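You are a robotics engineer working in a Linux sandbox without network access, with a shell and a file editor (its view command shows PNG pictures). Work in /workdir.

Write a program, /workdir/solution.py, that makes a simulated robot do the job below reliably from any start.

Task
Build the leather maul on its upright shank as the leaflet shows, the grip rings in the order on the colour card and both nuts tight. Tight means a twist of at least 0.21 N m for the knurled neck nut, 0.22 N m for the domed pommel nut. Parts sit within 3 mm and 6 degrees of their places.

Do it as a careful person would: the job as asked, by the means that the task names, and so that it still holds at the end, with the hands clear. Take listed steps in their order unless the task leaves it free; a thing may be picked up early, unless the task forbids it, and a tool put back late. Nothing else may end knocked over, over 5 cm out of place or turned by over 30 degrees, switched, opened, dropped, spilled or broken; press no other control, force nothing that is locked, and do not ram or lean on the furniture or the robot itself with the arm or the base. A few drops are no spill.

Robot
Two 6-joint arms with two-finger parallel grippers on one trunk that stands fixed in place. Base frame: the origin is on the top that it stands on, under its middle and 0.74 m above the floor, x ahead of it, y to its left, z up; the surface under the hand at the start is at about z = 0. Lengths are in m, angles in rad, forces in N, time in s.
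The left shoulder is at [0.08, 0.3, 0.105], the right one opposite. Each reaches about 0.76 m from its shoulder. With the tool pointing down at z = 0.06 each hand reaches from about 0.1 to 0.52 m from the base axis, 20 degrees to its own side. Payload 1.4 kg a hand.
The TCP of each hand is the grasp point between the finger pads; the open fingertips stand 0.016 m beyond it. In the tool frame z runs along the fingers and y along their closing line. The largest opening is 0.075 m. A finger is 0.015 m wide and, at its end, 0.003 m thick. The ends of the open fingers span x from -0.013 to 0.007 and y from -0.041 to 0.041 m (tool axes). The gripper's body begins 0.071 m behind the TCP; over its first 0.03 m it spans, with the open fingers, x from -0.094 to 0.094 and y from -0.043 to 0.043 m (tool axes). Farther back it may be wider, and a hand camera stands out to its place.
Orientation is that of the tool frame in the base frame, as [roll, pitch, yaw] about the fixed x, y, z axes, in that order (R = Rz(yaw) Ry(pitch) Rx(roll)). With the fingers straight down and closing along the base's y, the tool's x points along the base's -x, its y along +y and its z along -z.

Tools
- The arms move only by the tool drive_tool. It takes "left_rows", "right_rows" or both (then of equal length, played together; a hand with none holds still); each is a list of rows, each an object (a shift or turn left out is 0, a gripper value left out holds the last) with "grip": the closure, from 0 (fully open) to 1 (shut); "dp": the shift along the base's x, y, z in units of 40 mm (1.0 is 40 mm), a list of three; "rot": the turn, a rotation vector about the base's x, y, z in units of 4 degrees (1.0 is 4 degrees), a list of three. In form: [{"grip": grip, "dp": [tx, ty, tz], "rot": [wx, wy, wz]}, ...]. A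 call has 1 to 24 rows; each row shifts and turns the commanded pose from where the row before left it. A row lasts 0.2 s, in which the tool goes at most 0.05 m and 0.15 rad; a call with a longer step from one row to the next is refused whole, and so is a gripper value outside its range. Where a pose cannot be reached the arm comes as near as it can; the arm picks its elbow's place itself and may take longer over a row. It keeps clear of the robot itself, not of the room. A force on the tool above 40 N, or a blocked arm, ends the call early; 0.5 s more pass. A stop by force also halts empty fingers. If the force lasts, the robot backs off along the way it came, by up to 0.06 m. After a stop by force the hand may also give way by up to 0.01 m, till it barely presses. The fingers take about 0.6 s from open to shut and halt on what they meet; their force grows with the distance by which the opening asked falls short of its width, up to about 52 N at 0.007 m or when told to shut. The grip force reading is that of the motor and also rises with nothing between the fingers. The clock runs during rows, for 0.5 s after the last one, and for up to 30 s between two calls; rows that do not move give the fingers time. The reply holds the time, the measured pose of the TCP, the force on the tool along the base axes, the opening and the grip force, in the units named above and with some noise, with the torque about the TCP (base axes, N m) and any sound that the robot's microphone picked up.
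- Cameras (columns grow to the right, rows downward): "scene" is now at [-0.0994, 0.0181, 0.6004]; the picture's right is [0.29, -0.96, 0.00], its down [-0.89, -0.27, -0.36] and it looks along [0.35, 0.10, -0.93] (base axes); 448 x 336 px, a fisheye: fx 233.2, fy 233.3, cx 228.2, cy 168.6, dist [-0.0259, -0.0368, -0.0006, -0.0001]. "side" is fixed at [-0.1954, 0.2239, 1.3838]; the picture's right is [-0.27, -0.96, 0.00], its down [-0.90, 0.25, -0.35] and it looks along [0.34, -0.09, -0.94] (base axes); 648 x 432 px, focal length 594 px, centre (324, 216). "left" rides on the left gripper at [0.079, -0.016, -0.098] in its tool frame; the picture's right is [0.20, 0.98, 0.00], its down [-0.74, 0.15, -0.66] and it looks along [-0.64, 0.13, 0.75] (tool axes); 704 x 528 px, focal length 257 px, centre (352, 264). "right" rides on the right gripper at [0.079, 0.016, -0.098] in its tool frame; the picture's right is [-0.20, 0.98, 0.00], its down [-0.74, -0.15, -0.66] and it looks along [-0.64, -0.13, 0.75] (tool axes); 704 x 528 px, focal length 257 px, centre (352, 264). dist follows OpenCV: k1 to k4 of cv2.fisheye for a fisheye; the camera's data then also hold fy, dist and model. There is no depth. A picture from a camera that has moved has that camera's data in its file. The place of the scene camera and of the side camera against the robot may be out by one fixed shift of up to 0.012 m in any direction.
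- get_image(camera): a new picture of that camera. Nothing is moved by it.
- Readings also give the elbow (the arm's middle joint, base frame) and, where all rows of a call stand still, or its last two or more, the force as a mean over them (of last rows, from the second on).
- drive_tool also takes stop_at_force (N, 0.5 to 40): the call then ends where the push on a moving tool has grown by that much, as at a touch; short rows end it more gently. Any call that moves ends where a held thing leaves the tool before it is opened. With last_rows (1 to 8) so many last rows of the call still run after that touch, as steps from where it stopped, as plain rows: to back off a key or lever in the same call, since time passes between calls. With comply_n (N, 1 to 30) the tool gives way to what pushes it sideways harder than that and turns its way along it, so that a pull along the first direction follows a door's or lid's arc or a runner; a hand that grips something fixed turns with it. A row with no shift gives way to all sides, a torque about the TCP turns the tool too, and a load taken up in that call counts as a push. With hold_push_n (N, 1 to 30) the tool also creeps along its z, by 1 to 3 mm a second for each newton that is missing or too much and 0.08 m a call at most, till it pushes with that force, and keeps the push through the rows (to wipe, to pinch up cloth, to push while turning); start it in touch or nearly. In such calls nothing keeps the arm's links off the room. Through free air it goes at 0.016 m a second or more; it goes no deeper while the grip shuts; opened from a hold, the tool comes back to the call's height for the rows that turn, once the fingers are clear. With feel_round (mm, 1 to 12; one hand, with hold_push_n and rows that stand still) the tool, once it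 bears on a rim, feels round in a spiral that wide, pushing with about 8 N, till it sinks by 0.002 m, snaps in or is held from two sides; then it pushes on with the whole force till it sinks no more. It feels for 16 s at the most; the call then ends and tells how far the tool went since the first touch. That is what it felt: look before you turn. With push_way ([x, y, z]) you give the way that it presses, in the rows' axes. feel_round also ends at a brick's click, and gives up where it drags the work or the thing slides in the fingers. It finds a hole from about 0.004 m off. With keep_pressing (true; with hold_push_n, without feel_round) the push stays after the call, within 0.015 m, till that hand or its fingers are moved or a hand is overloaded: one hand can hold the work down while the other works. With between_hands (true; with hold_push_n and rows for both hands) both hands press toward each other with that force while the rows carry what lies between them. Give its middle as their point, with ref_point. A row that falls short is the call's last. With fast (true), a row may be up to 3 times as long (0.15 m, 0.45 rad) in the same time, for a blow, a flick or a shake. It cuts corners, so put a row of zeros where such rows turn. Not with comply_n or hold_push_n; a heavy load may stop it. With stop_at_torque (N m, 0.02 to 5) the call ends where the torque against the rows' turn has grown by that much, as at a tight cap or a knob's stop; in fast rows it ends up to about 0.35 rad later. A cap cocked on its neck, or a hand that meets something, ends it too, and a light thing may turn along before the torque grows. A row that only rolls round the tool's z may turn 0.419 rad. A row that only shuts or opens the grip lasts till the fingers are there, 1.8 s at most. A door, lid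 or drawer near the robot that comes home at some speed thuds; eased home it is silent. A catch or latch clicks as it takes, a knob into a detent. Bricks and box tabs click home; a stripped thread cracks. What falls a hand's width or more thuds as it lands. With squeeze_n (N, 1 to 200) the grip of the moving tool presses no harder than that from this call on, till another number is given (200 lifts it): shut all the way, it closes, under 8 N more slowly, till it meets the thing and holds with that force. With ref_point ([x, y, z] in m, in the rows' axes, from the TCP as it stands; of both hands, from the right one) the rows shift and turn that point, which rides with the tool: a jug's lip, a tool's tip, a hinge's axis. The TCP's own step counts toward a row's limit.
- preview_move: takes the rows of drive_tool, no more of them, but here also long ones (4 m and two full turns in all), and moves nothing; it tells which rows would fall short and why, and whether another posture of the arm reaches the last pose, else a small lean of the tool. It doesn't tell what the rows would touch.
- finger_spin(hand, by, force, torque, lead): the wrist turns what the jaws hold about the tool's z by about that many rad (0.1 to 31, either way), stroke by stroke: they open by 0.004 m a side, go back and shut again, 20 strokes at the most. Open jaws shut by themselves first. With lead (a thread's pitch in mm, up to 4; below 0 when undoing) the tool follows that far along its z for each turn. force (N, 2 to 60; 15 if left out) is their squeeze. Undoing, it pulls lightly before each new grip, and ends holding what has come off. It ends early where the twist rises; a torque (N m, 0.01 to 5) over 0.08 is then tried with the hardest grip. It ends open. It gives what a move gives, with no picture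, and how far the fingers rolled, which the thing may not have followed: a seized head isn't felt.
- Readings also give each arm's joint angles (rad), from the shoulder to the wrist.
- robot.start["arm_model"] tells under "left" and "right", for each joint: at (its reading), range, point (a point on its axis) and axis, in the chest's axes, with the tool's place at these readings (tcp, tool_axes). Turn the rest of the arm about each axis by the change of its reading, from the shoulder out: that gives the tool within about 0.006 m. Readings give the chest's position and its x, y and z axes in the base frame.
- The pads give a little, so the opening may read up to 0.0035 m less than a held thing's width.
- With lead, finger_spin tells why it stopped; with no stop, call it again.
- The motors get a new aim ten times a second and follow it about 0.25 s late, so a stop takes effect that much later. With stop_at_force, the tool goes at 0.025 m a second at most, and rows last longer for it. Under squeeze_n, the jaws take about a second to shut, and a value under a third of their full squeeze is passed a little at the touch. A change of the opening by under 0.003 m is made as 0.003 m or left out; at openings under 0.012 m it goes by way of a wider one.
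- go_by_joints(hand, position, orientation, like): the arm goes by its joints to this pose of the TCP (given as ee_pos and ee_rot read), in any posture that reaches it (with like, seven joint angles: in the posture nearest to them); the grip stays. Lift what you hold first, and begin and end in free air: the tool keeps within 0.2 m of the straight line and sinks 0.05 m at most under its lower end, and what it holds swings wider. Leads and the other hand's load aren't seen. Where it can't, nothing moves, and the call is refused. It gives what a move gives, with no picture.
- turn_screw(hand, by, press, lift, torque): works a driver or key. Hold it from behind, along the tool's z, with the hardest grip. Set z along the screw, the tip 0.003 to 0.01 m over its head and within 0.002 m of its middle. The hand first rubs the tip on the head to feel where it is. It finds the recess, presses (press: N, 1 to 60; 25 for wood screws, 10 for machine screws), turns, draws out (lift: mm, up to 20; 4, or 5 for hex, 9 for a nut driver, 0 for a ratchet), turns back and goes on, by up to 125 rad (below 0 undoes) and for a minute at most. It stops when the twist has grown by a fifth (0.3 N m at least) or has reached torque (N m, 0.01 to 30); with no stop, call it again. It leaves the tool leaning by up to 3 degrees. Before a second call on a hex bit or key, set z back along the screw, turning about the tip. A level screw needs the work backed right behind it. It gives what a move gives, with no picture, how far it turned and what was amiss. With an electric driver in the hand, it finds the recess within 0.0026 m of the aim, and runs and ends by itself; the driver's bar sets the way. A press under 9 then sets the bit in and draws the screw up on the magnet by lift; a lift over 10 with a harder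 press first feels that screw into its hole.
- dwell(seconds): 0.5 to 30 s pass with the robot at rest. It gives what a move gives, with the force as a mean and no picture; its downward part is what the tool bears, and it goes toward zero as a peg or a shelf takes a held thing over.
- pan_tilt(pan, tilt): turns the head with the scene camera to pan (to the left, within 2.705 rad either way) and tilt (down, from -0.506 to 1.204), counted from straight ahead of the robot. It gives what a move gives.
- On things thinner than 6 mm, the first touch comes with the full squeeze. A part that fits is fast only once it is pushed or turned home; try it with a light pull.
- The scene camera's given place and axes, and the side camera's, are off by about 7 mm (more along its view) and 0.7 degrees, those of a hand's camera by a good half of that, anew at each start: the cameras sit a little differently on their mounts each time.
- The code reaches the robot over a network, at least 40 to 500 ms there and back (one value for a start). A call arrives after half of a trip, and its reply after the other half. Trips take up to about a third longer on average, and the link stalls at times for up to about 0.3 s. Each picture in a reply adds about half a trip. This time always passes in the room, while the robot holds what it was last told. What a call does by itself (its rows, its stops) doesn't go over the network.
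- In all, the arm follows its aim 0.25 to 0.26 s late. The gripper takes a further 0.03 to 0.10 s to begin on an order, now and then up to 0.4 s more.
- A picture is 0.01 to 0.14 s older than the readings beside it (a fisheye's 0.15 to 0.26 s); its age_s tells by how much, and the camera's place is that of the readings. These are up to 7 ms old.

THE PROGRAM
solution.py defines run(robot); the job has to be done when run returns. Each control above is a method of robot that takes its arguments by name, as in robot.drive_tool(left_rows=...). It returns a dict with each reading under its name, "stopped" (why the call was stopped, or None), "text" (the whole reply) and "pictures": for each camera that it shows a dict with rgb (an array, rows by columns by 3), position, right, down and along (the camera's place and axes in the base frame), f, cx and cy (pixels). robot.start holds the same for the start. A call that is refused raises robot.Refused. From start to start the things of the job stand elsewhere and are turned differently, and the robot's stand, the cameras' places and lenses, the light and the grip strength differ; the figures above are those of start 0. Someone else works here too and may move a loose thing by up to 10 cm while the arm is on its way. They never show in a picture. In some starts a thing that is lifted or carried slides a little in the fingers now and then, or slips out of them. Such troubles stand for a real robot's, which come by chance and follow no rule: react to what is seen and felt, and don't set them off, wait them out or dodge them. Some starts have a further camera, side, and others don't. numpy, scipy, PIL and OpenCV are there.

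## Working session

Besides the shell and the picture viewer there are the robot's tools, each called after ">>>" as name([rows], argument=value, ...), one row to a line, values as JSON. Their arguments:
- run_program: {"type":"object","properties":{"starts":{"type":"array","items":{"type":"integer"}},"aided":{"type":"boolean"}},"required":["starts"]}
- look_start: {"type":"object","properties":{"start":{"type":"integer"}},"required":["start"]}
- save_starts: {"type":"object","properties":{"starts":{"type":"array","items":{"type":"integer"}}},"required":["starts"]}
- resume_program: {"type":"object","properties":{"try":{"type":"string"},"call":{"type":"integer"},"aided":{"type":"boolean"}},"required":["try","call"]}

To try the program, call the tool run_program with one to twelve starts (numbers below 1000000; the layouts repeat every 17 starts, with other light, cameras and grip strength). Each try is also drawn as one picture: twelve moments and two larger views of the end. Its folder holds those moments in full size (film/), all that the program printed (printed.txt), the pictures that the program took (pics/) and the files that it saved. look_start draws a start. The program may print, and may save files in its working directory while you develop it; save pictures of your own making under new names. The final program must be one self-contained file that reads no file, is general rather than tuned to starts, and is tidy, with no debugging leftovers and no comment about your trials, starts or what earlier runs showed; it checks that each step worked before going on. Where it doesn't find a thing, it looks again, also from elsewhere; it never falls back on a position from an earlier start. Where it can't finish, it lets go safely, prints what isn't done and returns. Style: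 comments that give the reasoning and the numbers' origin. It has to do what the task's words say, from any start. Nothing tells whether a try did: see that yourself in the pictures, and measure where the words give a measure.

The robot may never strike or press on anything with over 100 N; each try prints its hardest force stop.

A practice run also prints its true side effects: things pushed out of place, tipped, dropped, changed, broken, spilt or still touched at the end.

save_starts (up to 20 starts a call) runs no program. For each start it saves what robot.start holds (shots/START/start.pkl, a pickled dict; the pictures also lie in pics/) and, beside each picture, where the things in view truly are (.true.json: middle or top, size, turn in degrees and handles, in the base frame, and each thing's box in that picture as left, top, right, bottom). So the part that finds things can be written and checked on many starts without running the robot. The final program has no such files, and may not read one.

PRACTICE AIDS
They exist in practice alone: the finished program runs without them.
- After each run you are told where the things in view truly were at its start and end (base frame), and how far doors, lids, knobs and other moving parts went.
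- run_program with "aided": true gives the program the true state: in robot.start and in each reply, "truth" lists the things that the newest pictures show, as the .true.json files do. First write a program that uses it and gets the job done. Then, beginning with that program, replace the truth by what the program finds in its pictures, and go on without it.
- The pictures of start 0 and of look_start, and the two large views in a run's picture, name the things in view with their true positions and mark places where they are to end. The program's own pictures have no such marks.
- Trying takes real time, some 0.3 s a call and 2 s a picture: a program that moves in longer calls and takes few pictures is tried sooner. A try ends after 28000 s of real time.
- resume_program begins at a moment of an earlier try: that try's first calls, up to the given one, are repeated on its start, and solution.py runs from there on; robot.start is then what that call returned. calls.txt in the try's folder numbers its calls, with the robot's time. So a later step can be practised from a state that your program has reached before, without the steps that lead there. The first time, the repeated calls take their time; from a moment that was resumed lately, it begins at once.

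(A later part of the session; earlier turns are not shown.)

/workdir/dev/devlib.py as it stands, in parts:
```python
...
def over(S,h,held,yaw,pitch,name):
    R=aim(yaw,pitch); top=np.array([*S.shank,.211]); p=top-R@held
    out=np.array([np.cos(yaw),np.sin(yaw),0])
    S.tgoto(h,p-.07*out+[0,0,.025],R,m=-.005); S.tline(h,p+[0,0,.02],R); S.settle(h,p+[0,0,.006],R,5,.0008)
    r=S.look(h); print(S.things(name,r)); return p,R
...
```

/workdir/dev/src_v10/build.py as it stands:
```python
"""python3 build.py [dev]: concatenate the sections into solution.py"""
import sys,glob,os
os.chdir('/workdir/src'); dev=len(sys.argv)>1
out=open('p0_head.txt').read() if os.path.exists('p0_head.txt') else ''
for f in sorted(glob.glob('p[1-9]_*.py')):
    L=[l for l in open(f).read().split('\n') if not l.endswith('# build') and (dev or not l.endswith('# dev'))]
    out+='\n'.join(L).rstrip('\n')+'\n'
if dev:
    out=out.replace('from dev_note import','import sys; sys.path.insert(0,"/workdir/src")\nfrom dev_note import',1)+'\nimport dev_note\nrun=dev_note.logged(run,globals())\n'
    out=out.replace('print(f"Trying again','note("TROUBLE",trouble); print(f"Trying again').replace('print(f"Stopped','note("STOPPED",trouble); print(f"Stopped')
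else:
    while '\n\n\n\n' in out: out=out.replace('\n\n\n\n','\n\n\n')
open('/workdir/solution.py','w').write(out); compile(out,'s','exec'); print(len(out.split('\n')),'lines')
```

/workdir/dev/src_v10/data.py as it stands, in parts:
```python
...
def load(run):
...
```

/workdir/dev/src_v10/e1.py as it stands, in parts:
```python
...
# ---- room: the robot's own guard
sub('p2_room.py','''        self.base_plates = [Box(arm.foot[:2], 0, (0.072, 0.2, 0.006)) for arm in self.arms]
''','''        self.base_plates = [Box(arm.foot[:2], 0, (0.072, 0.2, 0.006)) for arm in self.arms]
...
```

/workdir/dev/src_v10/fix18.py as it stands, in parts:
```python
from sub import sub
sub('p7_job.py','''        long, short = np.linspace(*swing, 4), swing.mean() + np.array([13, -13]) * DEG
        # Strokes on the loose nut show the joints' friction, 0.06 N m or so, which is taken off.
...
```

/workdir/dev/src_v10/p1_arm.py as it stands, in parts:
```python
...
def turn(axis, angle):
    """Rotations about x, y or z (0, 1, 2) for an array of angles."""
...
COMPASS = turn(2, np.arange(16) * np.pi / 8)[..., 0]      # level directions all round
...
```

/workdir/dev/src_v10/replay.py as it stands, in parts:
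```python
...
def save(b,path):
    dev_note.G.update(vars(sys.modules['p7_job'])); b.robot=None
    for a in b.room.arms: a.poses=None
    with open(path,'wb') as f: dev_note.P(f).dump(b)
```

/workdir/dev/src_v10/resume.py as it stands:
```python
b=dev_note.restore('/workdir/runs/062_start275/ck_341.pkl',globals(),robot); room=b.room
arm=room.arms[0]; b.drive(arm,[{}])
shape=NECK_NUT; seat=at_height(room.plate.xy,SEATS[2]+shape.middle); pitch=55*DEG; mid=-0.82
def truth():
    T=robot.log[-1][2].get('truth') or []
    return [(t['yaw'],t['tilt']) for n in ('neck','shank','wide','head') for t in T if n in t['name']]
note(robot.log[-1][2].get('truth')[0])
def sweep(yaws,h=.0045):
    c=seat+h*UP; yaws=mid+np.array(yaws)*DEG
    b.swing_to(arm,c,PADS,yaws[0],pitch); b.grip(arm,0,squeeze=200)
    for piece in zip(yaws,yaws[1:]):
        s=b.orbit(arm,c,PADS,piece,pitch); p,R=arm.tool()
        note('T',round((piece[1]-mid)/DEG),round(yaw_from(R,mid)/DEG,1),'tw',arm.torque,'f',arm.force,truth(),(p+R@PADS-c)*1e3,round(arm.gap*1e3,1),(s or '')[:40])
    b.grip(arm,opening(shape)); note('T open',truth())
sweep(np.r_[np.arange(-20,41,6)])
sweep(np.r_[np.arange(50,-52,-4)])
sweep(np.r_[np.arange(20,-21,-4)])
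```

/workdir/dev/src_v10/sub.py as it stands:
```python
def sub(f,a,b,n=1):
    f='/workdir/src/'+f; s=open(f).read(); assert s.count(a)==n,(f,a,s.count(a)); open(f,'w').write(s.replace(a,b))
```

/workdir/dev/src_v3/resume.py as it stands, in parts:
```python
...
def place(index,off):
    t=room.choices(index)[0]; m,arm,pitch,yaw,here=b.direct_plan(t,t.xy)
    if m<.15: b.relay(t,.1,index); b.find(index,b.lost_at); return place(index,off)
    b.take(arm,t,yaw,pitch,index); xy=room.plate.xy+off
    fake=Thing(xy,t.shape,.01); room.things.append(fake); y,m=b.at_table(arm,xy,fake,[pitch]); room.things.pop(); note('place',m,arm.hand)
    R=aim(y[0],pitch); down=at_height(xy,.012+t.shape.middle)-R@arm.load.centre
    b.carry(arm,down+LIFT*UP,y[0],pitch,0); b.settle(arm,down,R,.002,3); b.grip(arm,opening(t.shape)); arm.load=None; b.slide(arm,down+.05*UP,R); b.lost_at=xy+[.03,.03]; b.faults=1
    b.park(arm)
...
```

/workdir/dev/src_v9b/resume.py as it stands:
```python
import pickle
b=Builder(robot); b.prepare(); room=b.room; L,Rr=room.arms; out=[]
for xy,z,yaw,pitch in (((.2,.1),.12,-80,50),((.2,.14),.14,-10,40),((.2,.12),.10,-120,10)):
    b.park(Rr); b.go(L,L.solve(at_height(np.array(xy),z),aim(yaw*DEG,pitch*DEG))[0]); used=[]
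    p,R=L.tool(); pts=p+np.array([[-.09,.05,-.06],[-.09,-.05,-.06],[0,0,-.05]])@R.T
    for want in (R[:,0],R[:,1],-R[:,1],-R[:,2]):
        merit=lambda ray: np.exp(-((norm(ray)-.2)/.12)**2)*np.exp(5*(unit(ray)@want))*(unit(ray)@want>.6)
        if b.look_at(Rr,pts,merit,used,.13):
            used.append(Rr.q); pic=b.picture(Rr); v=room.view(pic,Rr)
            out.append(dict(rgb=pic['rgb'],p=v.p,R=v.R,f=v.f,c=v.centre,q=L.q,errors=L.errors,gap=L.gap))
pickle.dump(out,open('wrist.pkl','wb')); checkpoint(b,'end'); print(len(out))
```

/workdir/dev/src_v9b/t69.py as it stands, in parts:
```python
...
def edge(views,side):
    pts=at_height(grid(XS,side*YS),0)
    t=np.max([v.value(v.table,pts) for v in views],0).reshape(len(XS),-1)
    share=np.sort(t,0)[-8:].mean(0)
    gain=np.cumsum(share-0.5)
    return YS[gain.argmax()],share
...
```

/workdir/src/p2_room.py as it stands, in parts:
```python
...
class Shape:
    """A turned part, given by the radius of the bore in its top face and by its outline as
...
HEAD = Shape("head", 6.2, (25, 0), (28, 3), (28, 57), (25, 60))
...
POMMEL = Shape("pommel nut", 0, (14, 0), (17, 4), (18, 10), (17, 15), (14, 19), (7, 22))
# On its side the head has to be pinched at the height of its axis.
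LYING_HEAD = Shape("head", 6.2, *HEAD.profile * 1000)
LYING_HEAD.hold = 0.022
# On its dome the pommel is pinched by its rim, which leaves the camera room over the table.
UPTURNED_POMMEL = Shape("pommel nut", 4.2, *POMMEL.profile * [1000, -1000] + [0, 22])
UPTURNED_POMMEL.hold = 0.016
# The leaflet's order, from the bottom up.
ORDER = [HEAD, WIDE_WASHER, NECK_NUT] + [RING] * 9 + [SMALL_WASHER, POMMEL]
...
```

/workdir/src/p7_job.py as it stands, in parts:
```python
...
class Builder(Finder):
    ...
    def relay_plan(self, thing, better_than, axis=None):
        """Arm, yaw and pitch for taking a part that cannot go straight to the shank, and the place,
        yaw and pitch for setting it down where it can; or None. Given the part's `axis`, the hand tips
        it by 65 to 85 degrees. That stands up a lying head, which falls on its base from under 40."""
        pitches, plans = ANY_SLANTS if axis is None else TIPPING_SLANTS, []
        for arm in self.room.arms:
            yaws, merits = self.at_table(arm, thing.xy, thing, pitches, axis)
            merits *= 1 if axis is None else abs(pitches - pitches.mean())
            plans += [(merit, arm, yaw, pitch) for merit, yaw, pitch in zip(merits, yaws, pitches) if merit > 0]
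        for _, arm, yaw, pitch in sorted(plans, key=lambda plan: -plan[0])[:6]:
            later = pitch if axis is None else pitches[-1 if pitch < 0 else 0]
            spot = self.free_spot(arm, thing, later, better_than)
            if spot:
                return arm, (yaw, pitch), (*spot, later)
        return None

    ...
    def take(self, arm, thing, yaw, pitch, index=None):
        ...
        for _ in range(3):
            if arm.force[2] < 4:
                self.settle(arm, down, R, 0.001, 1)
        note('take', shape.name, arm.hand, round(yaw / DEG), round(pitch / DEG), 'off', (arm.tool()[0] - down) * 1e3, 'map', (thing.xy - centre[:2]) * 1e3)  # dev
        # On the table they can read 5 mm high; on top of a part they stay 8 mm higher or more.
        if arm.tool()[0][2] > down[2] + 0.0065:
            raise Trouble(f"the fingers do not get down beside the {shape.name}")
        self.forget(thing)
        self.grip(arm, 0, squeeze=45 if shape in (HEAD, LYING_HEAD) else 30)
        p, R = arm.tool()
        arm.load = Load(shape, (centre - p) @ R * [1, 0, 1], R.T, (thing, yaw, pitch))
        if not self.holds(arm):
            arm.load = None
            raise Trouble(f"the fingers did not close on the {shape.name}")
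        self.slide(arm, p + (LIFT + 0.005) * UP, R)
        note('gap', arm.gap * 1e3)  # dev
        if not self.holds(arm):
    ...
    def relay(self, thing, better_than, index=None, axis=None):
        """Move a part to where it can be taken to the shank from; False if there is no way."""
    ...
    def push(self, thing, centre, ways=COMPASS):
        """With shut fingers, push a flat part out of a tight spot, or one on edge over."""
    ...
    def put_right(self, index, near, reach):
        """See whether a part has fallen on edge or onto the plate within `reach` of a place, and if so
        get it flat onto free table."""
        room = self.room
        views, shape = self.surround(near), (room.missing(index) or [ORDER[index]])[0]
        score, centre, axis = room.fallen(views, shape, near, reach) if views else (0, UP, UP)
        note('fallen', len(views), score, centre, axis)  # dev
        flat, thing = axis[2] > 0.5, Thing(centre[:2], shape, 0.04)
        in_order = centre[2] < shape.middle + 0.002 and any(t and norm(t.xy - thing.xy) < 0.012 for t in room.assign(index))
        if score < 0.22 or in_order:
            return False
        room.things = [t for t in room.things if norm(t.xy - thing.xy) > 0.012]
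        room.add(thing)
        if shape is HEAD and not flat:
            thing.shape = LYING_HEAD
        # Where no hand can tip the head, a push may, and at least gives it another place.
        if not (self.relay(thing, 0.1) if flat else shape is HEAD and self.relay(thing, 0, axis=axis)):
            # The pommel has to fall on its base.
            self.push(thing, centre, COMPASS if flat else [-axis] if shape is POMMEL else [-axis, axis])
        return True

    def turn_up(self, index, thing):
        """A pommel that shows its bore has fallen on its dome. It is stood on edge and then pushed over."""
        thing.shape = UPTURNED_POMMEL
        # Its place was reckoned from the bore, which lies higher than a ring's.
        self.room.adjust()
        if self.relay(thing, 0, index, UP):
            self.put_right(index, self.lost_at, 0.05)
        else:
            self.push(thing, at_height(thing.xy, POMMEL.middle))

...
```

```bash
cd /workdir/runs/071_start321; export OMP_NUM_THREADS=1; cut -c1-170 notes.txt | tail -22; ls pics | grep png | tr '\n' ' '; python3 - <<'EOF'
import pickle,json,glob,numpy as np
from PIL import Image
L=pickle.load(open('log.pkl','rb'))
seen=None
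for i,(n,kw,r) in enumerate(L):
    t=[t for t in r.get('truth') or [] if 'pommel' in t['name']]
    if t and (t[0]['centre'],t[0]['yaw'],t[0]['tilt'])!=seen:
        seen=(t[0]['centre'],t[0]['yaw'],t[0]['tilt']); print(i+674,n,seen)
print(t)
ims=[]
for f in sorted(glob.glob('pics/*left.json')+glob.glob('pics/*right.json')):
    j=json.load(open(f)); k=int(f.split('/')[1].split('_')[0])
    R=np.array([j['right'],j['down'],j['along']]); d=R@(np.array([.189,-.098,.018])-j['position']); u,v=j['cx']+j['f']*d[0]/d[2],j['cy']+j['f']*d[1]/d[2]
    ims.append(Image.open(f[:-4]+'png').crop((int(u)-60,int(v)-60,int(u)+60,int(v)+60)).resize((200,200),Image.LANCZOS))
W=Image.new('RGB',(200*6,200*((len(ims)+5)//6)))
for i,im in enumerate(ims): W.paste(im,(i%6*200,i//6*200))
W.save('/workdir/dev/v1.png')
EOF
```

```text
[1190s #678] relay [ 0.19 -0.1 ] [ 0.2 -0.1] [-26.84 -35.    75.98  50.  ]
[1205s #687] take pommel nut right -27 -35 off [-0.2  -0.15 -0.68] map [ 0.04 -0.1 ]
[1208s #689] gap 35.2
[1208s #690] after take -35 [([0.194, -0.095, 0.046], 179)]
[1208s #690] carry False 0.003
[1226s #700] after set_down 50 [([0.189, -0.098, 0.018], 90)]
[1240s #705] scan left 1
[1243s #707] scan left 1
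[1256s #712] scan right 1
[1259s #714] scan right 1
[1266s #717] scan right 1
[1266s #717] fallen 5 0.646 [ 0.19 -0.1   0.02] [0.26 0.97 0.  ]
[1266s #717] topple left [ 0.19 -0.1   0.02] 1 [ 0.2  -0.07  0.03] [ 0.18 -0.12  0.03]
[1295s #728] after push [([0.184, -0.129, 0.018], 90)]
[1295s #728] checkpoint 13
[1310s #734] assign [25.]
[1314s #736] scan right 1
[1314s #736] assigned [12.]
[1314s #736] plan 13 pommel nut [ 0.19 -0.13] 0.903 left
[1346s #752] take pommel nut left -73 35 off [-0.27 -0.46  1.09] map [0.02 4.47]
[1349s #754] gap 36.0
[1349s #755] after take 35 [([0.183, -0.121, 0.039], 87)]
736_scene.png 740_right.png 743_right.png 752_scene.png 762_scene.png 767_left.png 769_left.png 774_right.png 776_right.png 779_right.png 791_scene.png 799_right.png 804_left.png 806_left.png 808_left.png 818_scene.png 674 start ([0.193, -0.094, 0.011], -69.0, 180)
688 drive_tool ([0.192, -0.095, 0.011], -68.0, 180)
689 drive_tool ([0.194, -0.095, 0.046], -68.0, 179)
691 drive_tool ([0.27, -0.089, 0.205], -43.0, 87)
692 drive_tool ([0.27, -0.089, 0.206], -43.0, 87)
693 drive_tool ([0.197, -0.102, 0.064], -8.0, 95)
694 drive_tool ([0.199, -0.101, 0.063], -8.0, 95)
695 drive_tool ([0.198, -0.102, 0.053], -7.0, 96)
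696 drive_tool ([0.198, -0.101, 0.032], -7.0, 96)
697 drive_tool ([0.2, -0.099, 0.018], -8.0, 96)
698 drive_tool ([0.192, -0.099, 0.018], -14.0, 90)
699 drive_tool ([0.189, -0.098, 0.018], -14.0, 90)
725 drive_tool ([0.184, -0.129, 0.018], -12.0, 90)
726 drive_tool ([0.184, -0.129, 0.018], -11.0, 90)
753 drive_tool ([0.185, -0.129, 0.018], -12.0, 90)
754 drive_tool ([0.183, -0.121, 0.039], -24.0, 87)
[{'name': 'domed pommel nut', 'centre': [0.183, -0.121, 0.039], 'size': [0.036, 0.036, 0.022], 'yaw': -24.0, 'tilt': 87, 'foot_top_z': [0.017, 0.061]}]
```

View /workdir/dev/v1.png

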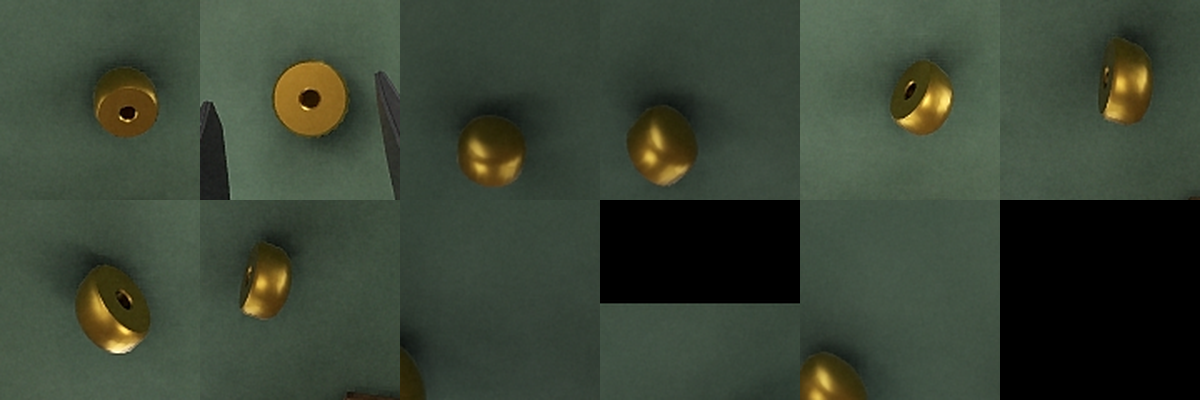

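```bash
cd /workdir/src; export OMP_NUM_THREADS=1; python3 - <<'EOF'
from sub import sub
sub('p2_room.py','''# On its side the head has to be pinched at the height of its axis.
LYING_HEAD = Shape("head", 6.2, *HEAD.profile * 1000)
LYING_HEAD.hold = 0.022
# On its dome the pommel is pinched by its rim, which leaves the camera room over the table.
UPTURNED_POMMEL = Shape("pommel nut", 4.2, *POMMEL.profile * [1000, -1000] + [0, 22])
UPTURNED_POMMEL.hold = 0.016
''','''# On their sides, head and pommel are pinched just under their axes; on its dome, the pommel by its rim.
FALLEN = {shape: Shape(shape.name, 1000 * shape.bore, *1000 * shape.profile) for shape in (HEAD, POMMEL)}
FALLEN[HEAD].hold, FALLEN[POMMEL].hold = 0.022, 0.016
''')
sub('p7_job.py','shape in (HEAD, LYING_HEAD)','shape in (HEAD, FALLEN[HEAD])')
sub('p7_job.py','''        if shape is HEAD and not flat:
            thing.shape = LYING_HEAD
        # Where no hand can tip the head, a push may, and at least gives it another place.
        if not (self.relay(thing, 0.1) if flat else shape is HEAD and self.relay(thing, 0, axis=axis)):
            # The pommel has to fall on its base.
            self.push(thing, centre, COMPASS if flat else [-axis] if shape is POMMEL else [-axis, axis])
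''','''        # Head and pommel tend to slide when pushed, so they are tipped in the hand where it can reach.
        if shape in FALLEN and not flat:
            thing.shape = FALLEN[shape]
        if not (self.relay(thing, 0.1) if flat else shape in FALLEN and self.relay(thing, 0, axis=axis)):
            self.push(thing, centre, COMPASS if flat else [-axis, axis])
''')
sub('p7_job.py','''It is stood on edge and then pushed over."""
        thing.shape = UPTURNED_POMMEL''','''It is tipped twice, by way of its edge."""
        thing.shape = FALLEN[POMMEL]''')
sub('p7_job.py','''Given the part's `axis`, the hand tips
        it by 65 to 85 degrees. That stands up a lying head, which falls on its base from under 40."""''','''Given the `axis` of a fallen part, the
        hand tips it by 65 to 85 degrees: leaning by under 40, it then falls on its base."""''')
sub('p7_job.py','''            merits *= 1 if axis is None else abs(pitches - pitches.mean())
''','''            merits *= 1 if axis is None else abs(pitches - pitches.mean())
            if thing.shape is FALLEN[POMMEL]:
                # The dome comes up if it points against the fingers' lean.
                merits *= (turn(2, yaws)[..., 0] @ axis) * pitches <= 0
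''')
EOF
python3 build.py dev
```

```text
2407 lines
```

>>> resume_program(try="068_start321", call=674, aided=true)

```text
start 321: the program ran to its end; ended at 1309 s after 63 calls; force stops 0; side effects: none; picture: runs/072_start321/film.png
truly, at the start (base frame, m): maul head middle [0.231, 0.21, 0.03], turned 108.0 degrees; wide brass washer middle [0.464, 0.119, 0.004], turned -30.0 degrees; leather grip ring middle [0.167, -0.007, 0.005], turned 128.0 degrees; leather grip ring middle [0.44, -0.037, 0.005], turned 5.0 degrees; leather grip ring middle [0.246, -0.262, 0.005], turned -122.0 degrees; leather grip ring middle [0.387, 0.157, 0.005], turned -128.0 degrees; leather grip ring middle [0.373, 0.313, 0.005], turned 167.0 degrees; leather grip ring middle [0.224, -0.093, 0.005], turned -162.0 degrees; leather grip ring middle [0.219, 0.095, 0.005], turned -29.0 degrees; leather grip ring middle [0.302, -0.102, 0.005], turned 98.0 degrees; leather grip ring middle [0.39, -0.125, 0.005], turned -160.0 degrees; small brass washer middle [0.356, -0.225, 0.004], turned -47.0 degrees; knurled neck nut middle [0.311, -0.165, 0.007], turned -178.0 degrees; domed pommel nut middle [0.251, -0.182, 0.011], turned -158.0 degrees; colour card middle [0.579, 0.253, 0.068], turned -85.0 degrees; leaflet middle [0.599, -0.24, 0.133], turned -90.0 degrees
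truly, at the end (base frame, m): maul head middle [0.33, 0.01, 0.05], turned 84.0 degrees; wide brass washer middle [0.33, 0.01, 0.084], turned -47.0 degrees; leather grip ring middle [0.33, 0.01, 0.177], turned 28.0 degrees; leather grip ring middle [0.33, 0.01, 0.157], turned -142.0 degrees; leather grip ring middle [0.33, 0.01, 0.187], turned -162.0 degrees; small brass washer middle [0.33, 0.011, 0.196], turned -12.0 degrees; domed pommel nut middle [0.167, -0.098, 0.011], turned 33.0 degrees; maul shank middle [0.33, 0.01, 0.11], turned -91.0 degrees; leaflet middle [0.599, -0.24, 0.133], turned -90.0 degrees
688 after take -35 [([0.194, -0.095, 0.046], 179)]
698 after set_down 50 [([0.193, -0.1, 0.018], 90)]
728 after take 40 [([0.19, -0.093, 0.047], 88)]
737 after set_down -35 [([0.167, -0.098, 0.011], 0)]
Traceback (most recent call last):
  File "/workdir/src/dev_note.py", line 92, in run
    g['note']=note; exec(open('/workdir/src/resume.py').read(),dict(g,robot=L,restore=lambda p:restore('/workdir/runs/'+p,g,L),LAST=LAST))
                    ~~~~^^^^^^^^^^^^^^^^^^^^^^^^^^^^^^^^^^^^^^^^^^^^^^^^^^^^^^^^^^^^^^^^^^^^^^^^^^^^^^^^^^^^^^^^^^^^^^^^^^^^^^^^^^^^^^^^^^
  File "<string>", line 32, in <module>
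  File "solution.py", line 2377, in build
    checkpoint(self, self.done)  # dev
    ~~~~~~~~~~^^^^^^^^^^^^^^^^^
  File "/workdir/src/dev_note.py", line 69, in checkpoint
    with open(f'ck_{CLOCK[1]}.pkl','wb') as f: P(f).dump(b)
                                               ~~~~~~~~~^^^
  File "/workdir/src/dev_note.py", line 57, in persistent_id
    return [k for k,v in G.items() if v is o][0]
           ~~~~~~~~~~~~~~~~~~~~~~~~~~~~~~~~~~^^^
IndexError: list index out of range

end [1308.6, 737] 11 50
```

```bash
cd /workdir/src; ls; cat build.py; cat resume.py; cat case
```

```text
__pycache__
build.py
calls.py
case
chk.py
chk1.py
ck.py
collect.py
crops.py
data.py
dev_note.py
drops.py
dry.py
dumps.py
e1.py
e2.py
fcases.py
fix1.py
fix10.py
fix11.py
fix12.py
fix13.py
fix14.py
fix15.py
fix16.py
fix17.py
fix18.py
fix2.py
fix3.py
fix4.py
fix5.py
fix6.py
fix7.py
fix8.py
fix9.py
g4.py
g5.py
g6.py
guard.py
guard2.py
guard3.py
moved.py
p0_head.txt
p1_arm.py
p2_room.py
p3_see.py
p4_map.py
p5_move.py
p6_look.py
p7_job.py
replay.py
resume.py
sub.py
t1.py
t10.py
t11.py
t12.py
t13.py
t14.py
t15.py
t16.py
t17.py
t18.py
t19.py
t2.py
t20.py
t21.py
t22.py
t23.py
t24.py
t25.py
t26.py
t27.py
t27b.py
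t28.py
t29.py
t3.py
t30.py
t31.py
t32.py
t33.py
t34.py
t35.py
t36.py
t37.py
t38.py
t39.py
t4.py
t40.py
t41.py
t42.py
t43.py
t44.py
t45.py
t46.py
t47.py
t48.py
t49.py
t5.py
t50.py
t51.py
t52.py
t53.py
t54.py
t55.py
t56.py
t57.py
t58.py
t59.py
t6.py
t60.py
t61.py
t62.py
t63.py
t64.py
t65.py
t66.py
t67.py
t68.py
t69.py
t7.py
t70.py
t71.py
t72.py
t73.py
t8.py
t9.py
takes.py
tr.py
unused.py
"""python3 build.py [dev]: concatenate the sections into solution.py"""
import sys,glob,os
os.chdir('/workdir/src'); dev=len(sys.argv)>1
out=open('p0_head.txt').read() if os.path.exists('p0_head.txt') else ''
for f in sorted(glob.glob('p[1-9]_*.py')):
    L=[l for l in open(f).read().split('\n') if not l.endswith('# build') and (dev or not l.endswith('# dev'))]
    out+='\n'.join(L).rstrip('\n')+'\n'
if dev:
    out=out.replace('from dev_note import','import sys; sys.path.insert(0,"/workdir/src")\nfrom dev_note import',1)+'\nimport dev_note\nrun=dev_note.logged(run,globals())\n'
    out=out.replace('print(f"Trying again','note("TROUBLE",trouble); print(f"Trying again').replace('print(f"Stopped','note("STOPPED",trouble); print(f"Stopped')
else:
    while '\n\n\n\n' in out: out=out.replace('\n\n\n\n','\n\n\n')
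open('/workdir/solution.py','w').write(out); compile(out,'s','exec'); print(len(out.split('\n')),'lines')
import os,glob
run,call,pre=open('/workdir/src/case').read().split()
b=dev_note.restore(f'/workdir/runs/{run}/ck_{call}.pkl',globals(),robot); room=b.room
for a in room.arms: b.drive(a,[{}])
def truth(tag):
    T=robot.get_image(camera='scene').get('truth') or []
    r=[(t['centre'],t['tilt']) for t in T if 'pommel' in t['name']]
    note(tag,r); print(dev_note.CLOCK[1],tag,r); return r[0] if r else None
if pre!='0':
    thing=room.choices(13)[0]; keep=Builder.relay_plan.__globals__['TIPPING_SLANTS']
    Builder.relay_plan.__globals__['TIPPING_SLANTS']=np.array([-35,30,35,40])*DEG
    arm,here,there=b.relay_plan(thing,0,UP); Builder.relay_plan.__globals__['TIPPING_SLANTS']=keep
    b.take(arm,thing,*here); b.set_down(arm,*there); b.recover(); r=truth('flipped')
    if pre=='2' and r:
        rng=np.random.default_rng(); room.things=[]; thing=Thing(np.array(r[0][:2]),POMMEL,.04); room.add(thing)
        for _ in range(200):
            arm=room.arms[rng.integers(2)]; xy=rng.uniform([.12,-.4],[.5,.4]); p=np.array([20*DEG])
            (y,m),(y2,m2)=b.at_table(arm,thing.xy,thing,p),b.at_table(arm,xy,thing,p)
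            if min(m[0],m2[0])>.2 and room.plate.distance(at_height(xy,0))>.03: break
        b.take(arm,thing,y[0],p[0]); b.set_down(arm,xy,y2[0],p[0]); b.recover(); r=truth('moved')
room.things=[]; b.tried=[]; b.faults=1
checkpoint(b,'upturned')
for name in ('set_down','push','take'):
    def wrap(f,name):
        def h(self,*a,**k):
            r=f(self,*a,**k); truth('after '+name+(' %.0f'%(a[3]/DEG) if name!='push' else '')); return r
        return h
    setattr(Builder,name,wrap(getattr(Builder,name),name))
if pre!='3':
    def stop(self,arm,*a): raise KeyError('threading')
    Builder.thread=stop
try: b.build(); b.recover()
except KeyError: pass
068_start321 674 0
```

```bash
cd /workdir/src; diff -u ../dev/src_v10/p7_job.py p7_job.py; for f in p0_head.txt p1_arm.py p2_room.py p3_see.py p4_map.py p5_move.py p6_look.py; do diff -u ../dev/src_v10/$f $f; done
```

```text
--- ../dev/src_v10/p7_job.py	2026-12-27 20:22:46.521103696 +0000
+++ p7_job.py	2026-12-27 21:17:01.567665375 +0000
@@ -143,12 +143,15 @@
 
     def relay_plan(self, thing, better_than, axis=None):
         """Arm, yaw and pitch for taking a part that cannot go straight to the shank, and the place,
-        yaw and pitch for setting it down where it can; or None. If the head lies along a level
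-        `axis`, the hand tips it by 65 degrees or more: leaning by under 40, it falls on its base."""
+        yaw and pitch for setting it down where it can; or None. Given the `axis` of a fallen part, the
+        hand tips it by 65 to 85 degrees: leaning by under 40, it then falls on its base."""
         pitches, plans = ANY_SLANTS if axis is None else TIPPING_SLANTS, []
         for arm in self.room.arms:
             yaws, merits = self.at_table(arm, thing.xy, thing, pitches, axis)
             merits *= 1 if axis is None else abs(pitches - pitches.mean())
+            if thing.shape is FALLEN[POMMEL]:
+                # The dome comes up if it points against the fingers' lean.
+                merits *= (turn(2, yaws)[..., 0] @ axis) * pitches <= 0
             plans += [(merit, arm, yaw, pitch) for merit, yaw, pitch in zip(merits, yaws, pitches) if merit > 0]
         for _, arm, yaw, pitch in sorted(plans, key=lambda plan: -plan[0])[:6]:
             later = pitch if axis is None else pitches[-1 if pitch < 0 else 0]
@@ -232,7 +235,7 @@
         if arm.tool()[0][2] > down[2] + 0.0065:
             raise Trouble(f"the fingers do not get down beside the {shape.name}")
         self.forget(thing)
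-        self.grip(arm, 0, squeeze=45 if shape in (HEAD, LYING_HEAD) else 30)
+        self.grip(arm, 0, squeeze=45 if shape in (HEAD, FALLEN[HEAD]) else 30)
         p, R = arm.tool()
         arm.load = Load(shape, (centre - p) @ R * [1, 0, 1], R.T, (thing, yaw, pitch))
         if not self.holds(arm):
@@ -325,14 +328,23 @@
             return False
         room.things = [t for t in room.things if norm(t.xy - thing.xy) > 0.012]
         room.add(thing)
-        if shape is HEAD and not flat:
-            thing.shape = LYING_HEAD
-        # Where no hand can tip the head, a push may, and at least gives it another place.
-        if not (self.relay(thing, 0.1) if flat else shape is HEAD and self.relay(thing, 0, axis=axis)):
-            # The pommel has to fall on its base.
-            self.push(thing, centre, COMPASS if flat else [-axis] if shape is POMMEL else [-axis, axis])
+        # Head and pommel tend to slide when pushed, so they are tipped in the hand where it can reach.
+        if shape in FALLEN and not flat:
+            thing.shape = FALLEN[shape]
+        if not (self.relay(thing, 0.1) if flat else shape in FALLEN and self.relay(thing, 0, axis=axis)):
+            self.push(thing, centre, COMPASS if flat else [-axis, axis])
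         return True
 
+    def turn_up(self, index, thing):
+        """A pommel that shows its bore has fallen on its dome. It is tipped twice, by way of its edge."""
+        thing.shape = FALLEN[POMMEL]
+        # Its place was reckoned from the bore, which lies higher than a ring's.
+        self.room.adjust()
+        if self.relay(thing, 0, index, UP):
+            self.put_right(index, self.lost_at, 0.05)
+        else:
+            self.push(thing, at_height(thing.xy, POMMEL.middle))
+
     # ---- threading
 
     def low_way(self, arm, goal, yaw, pitch, touching):
@@ -571,6 +583,9 @@
         thing = max(things, key=lambda thing: self.direct_plan(thing, thing.xy)[0])
         # Deep shade can hide the table's last 0.1 from the head's camera, but the part lies on it.
         self.room.edges = np.maximum(self.room.edges, OUTWARD[:, :2] @ thing.xy + 0.12)
+        if shape is POMMEL and thing.holed() > 0.5:
+            self.turn_up(index, thing)
+            return None
         merit, arm, pitch, there, here = self.direct_plan(thing, thing.xy)
         note('plan', index, shape.name, thing.xy, merit, arm.hand)  # dev
         if merit < 0.15 and self.relay(thing, max(2 * merit, 0.1), index):
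@@ -663,7 +678,7 @@
         On a tight nut the fingers slip round at 0.35 to 0.6 N m, which the thread bears; wound up
         much further they ride off it, so the twist is read every 50 degrees or less. No stroke is
         stopped by torque, since the wound-up arm would then spring back and loosen the nut.
-        Returns the arm used, whether the nut is tight, and whether it turned without end."""
+        Returns the arm used, the twist if the nut is tight, and whether it turned without end."""
         shape = ORDER[index]
         wanted, lead, first, last = NUTS[shape]
         seat = at_height(self.room.plate.xy, SEATS[index] + shape.middle)
@@ -687,7 +702,9 @@
             else:
                 tight.append(found - np.median(loose))
         self.let_go(arm)
-        return arm, sum(twist > wanted for twist in tight[1:]) >= 2, turns >= 9
+        # A twist counts once two of the short strokes have reached it.
+        twist = sorted([0, 0] + tight[1:])[-2]
+        return arm, twist if twist > wanted else None, turns >= 9
 
     def turn_over(self, index, rise):
         """The neck nut's faces look alike, but upside down, as a fall can leave it, it slides over its
@@ -725,16 +742,17 @@
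         room.built = SEATS[index + 1]
         checkpoint(self, 'on')  # dev
         if shape is NECK_NUT and flip_test(): self.turn_over(index, 0.009); return False  # dev
-        arm, tight, endless = self.tighten(index) if shape in NUTS else (arm, False, False)
+        arm, twist, endless = self.tighten(index) if shape in NUTS else (arm, None, False)
         rise = self.rise(index, arm)
         # On a leaning shank a part may stick, and is looked for in the wrong place.
         if room.jostled or rise is None or rise > SEATED:
             self.straighten()
             rise = self.rise(index, None)
-        if tight:
+        if twist:
             # Gap and twist tell that a nut is on and tight; the picture adds whether it is down.
+            print(f"The {shape.name} is tight at {twist:.2f} N m.")
             if rise is not None and rise > SEATED:
-                print(f"The {shape.name} is tight, but seems to stand {1000 * rise:.0f} mm over its seat.")
+                print(f"But it seems to stand {1000 * rise:.0f} mm over its seat.")
             return True
         # A loose nut rests on the start of its thread, up to 0.01 over its seat.
         if rise is not None and rise > SEATED + 0.01 * (shape in NUTS) and self.press_home(index, rise):
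--- ../dev/src_v10/p2_room.py	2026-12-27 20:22:46.512732590 +0000
+++ p2_room.py	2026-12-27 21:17:01.566672685 +0000
@@ -27,9 +27,9 @@
 RING = Shape("ring", 4.2, (15, 0), (16, 1), (16, 9), (15, 10))
 SMALL_WASHER = Shape("small washer", 4.2, (15, 0), (16, 1), (16, 7), (15, 8))
 POMMEL = Shape("pommel nut", 0, (14, 0), (17, 4), (18, 10), (17, 15), (14, 19), (7, 22))
-# On its side the head has to be pinched at the height of its axis.
-LYING_HEAD = Shape("head", 6.2, *HEAD.profile * 1000)
-LYING_HEAD.hold = 0.022
+# On their sides, head and pommel are pinched just under their axes; on its dome, the pommel by its rim.
+FALLEN = {shape: Shape(shape.name, 1000 * shape.bore, *1000 * shape.profile) for shape in (HEAD, POMMEL)}
+FALLEN[HEAD].hold, FALLEN[POMMEL].hold = 0.022, 0.016
 # The leaflet's order, from the bottom up.
 ORDER = [HEAD, WIDE_WASHER, NECK_NUT] + [RING] * 9 + [SMALL_WASHER, POMMEL]
 PLATE = np.array([0.09, 0.12, 0.008])    # the board under the socket
--- ../dev/src_v10/p4_map.py	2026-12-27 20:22:46.512900991 +0000
+++ p4_map.py	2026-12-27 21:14:27.812705521 +0000
@@ -42,16 +42,19 @@
         """Median of a feature over the five nearest sightings."""
         return np.median([feature(s) for s in sorted(self.sightings, key=lambda s: s.range)[:5]], 0)
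 
+    def holed(self):
+        """The share of the sightings that show a bore."""
+        return np.mean([s.bore > 0 for s in self.sightings])
+
     def unlike(self, shape):
         """Squared misfit of the measured sizes to a shape. The outline is good to 1.5 mm and
         the bore to 0.6 mm; in a dark part the bore does not always show."""
         bores = [s.bore for s in self.sightings if s.bore]
-        holed = len(bores) / len(self.sightings)
         cost = min(((self.typical(lambda s: s.radius) - shape.radius) / 0.0015) ** 2, 4 if shape is NECK_NUT else 25)
         cost += 20 * abs(self.typical(lambda s: s.shape is HEAD) - (shape is HEAD))
         if not shape.bore:
-            return cost + 12 * holed
-        return cost + (min(((np.median(bores) - shape.bore) / 0.0006) ** 2, 9) if bores else 0) + 4 * (1 - holed)
+            return cost + 12 * self.holed()
+        return cost + (min(((np.median(bores) - shape.bore) / 0.0006) ** 2, 9) if bores else 0) + 4 * (1 - self.holed())
 
 
 # Colours as tones less that of white paper.
```

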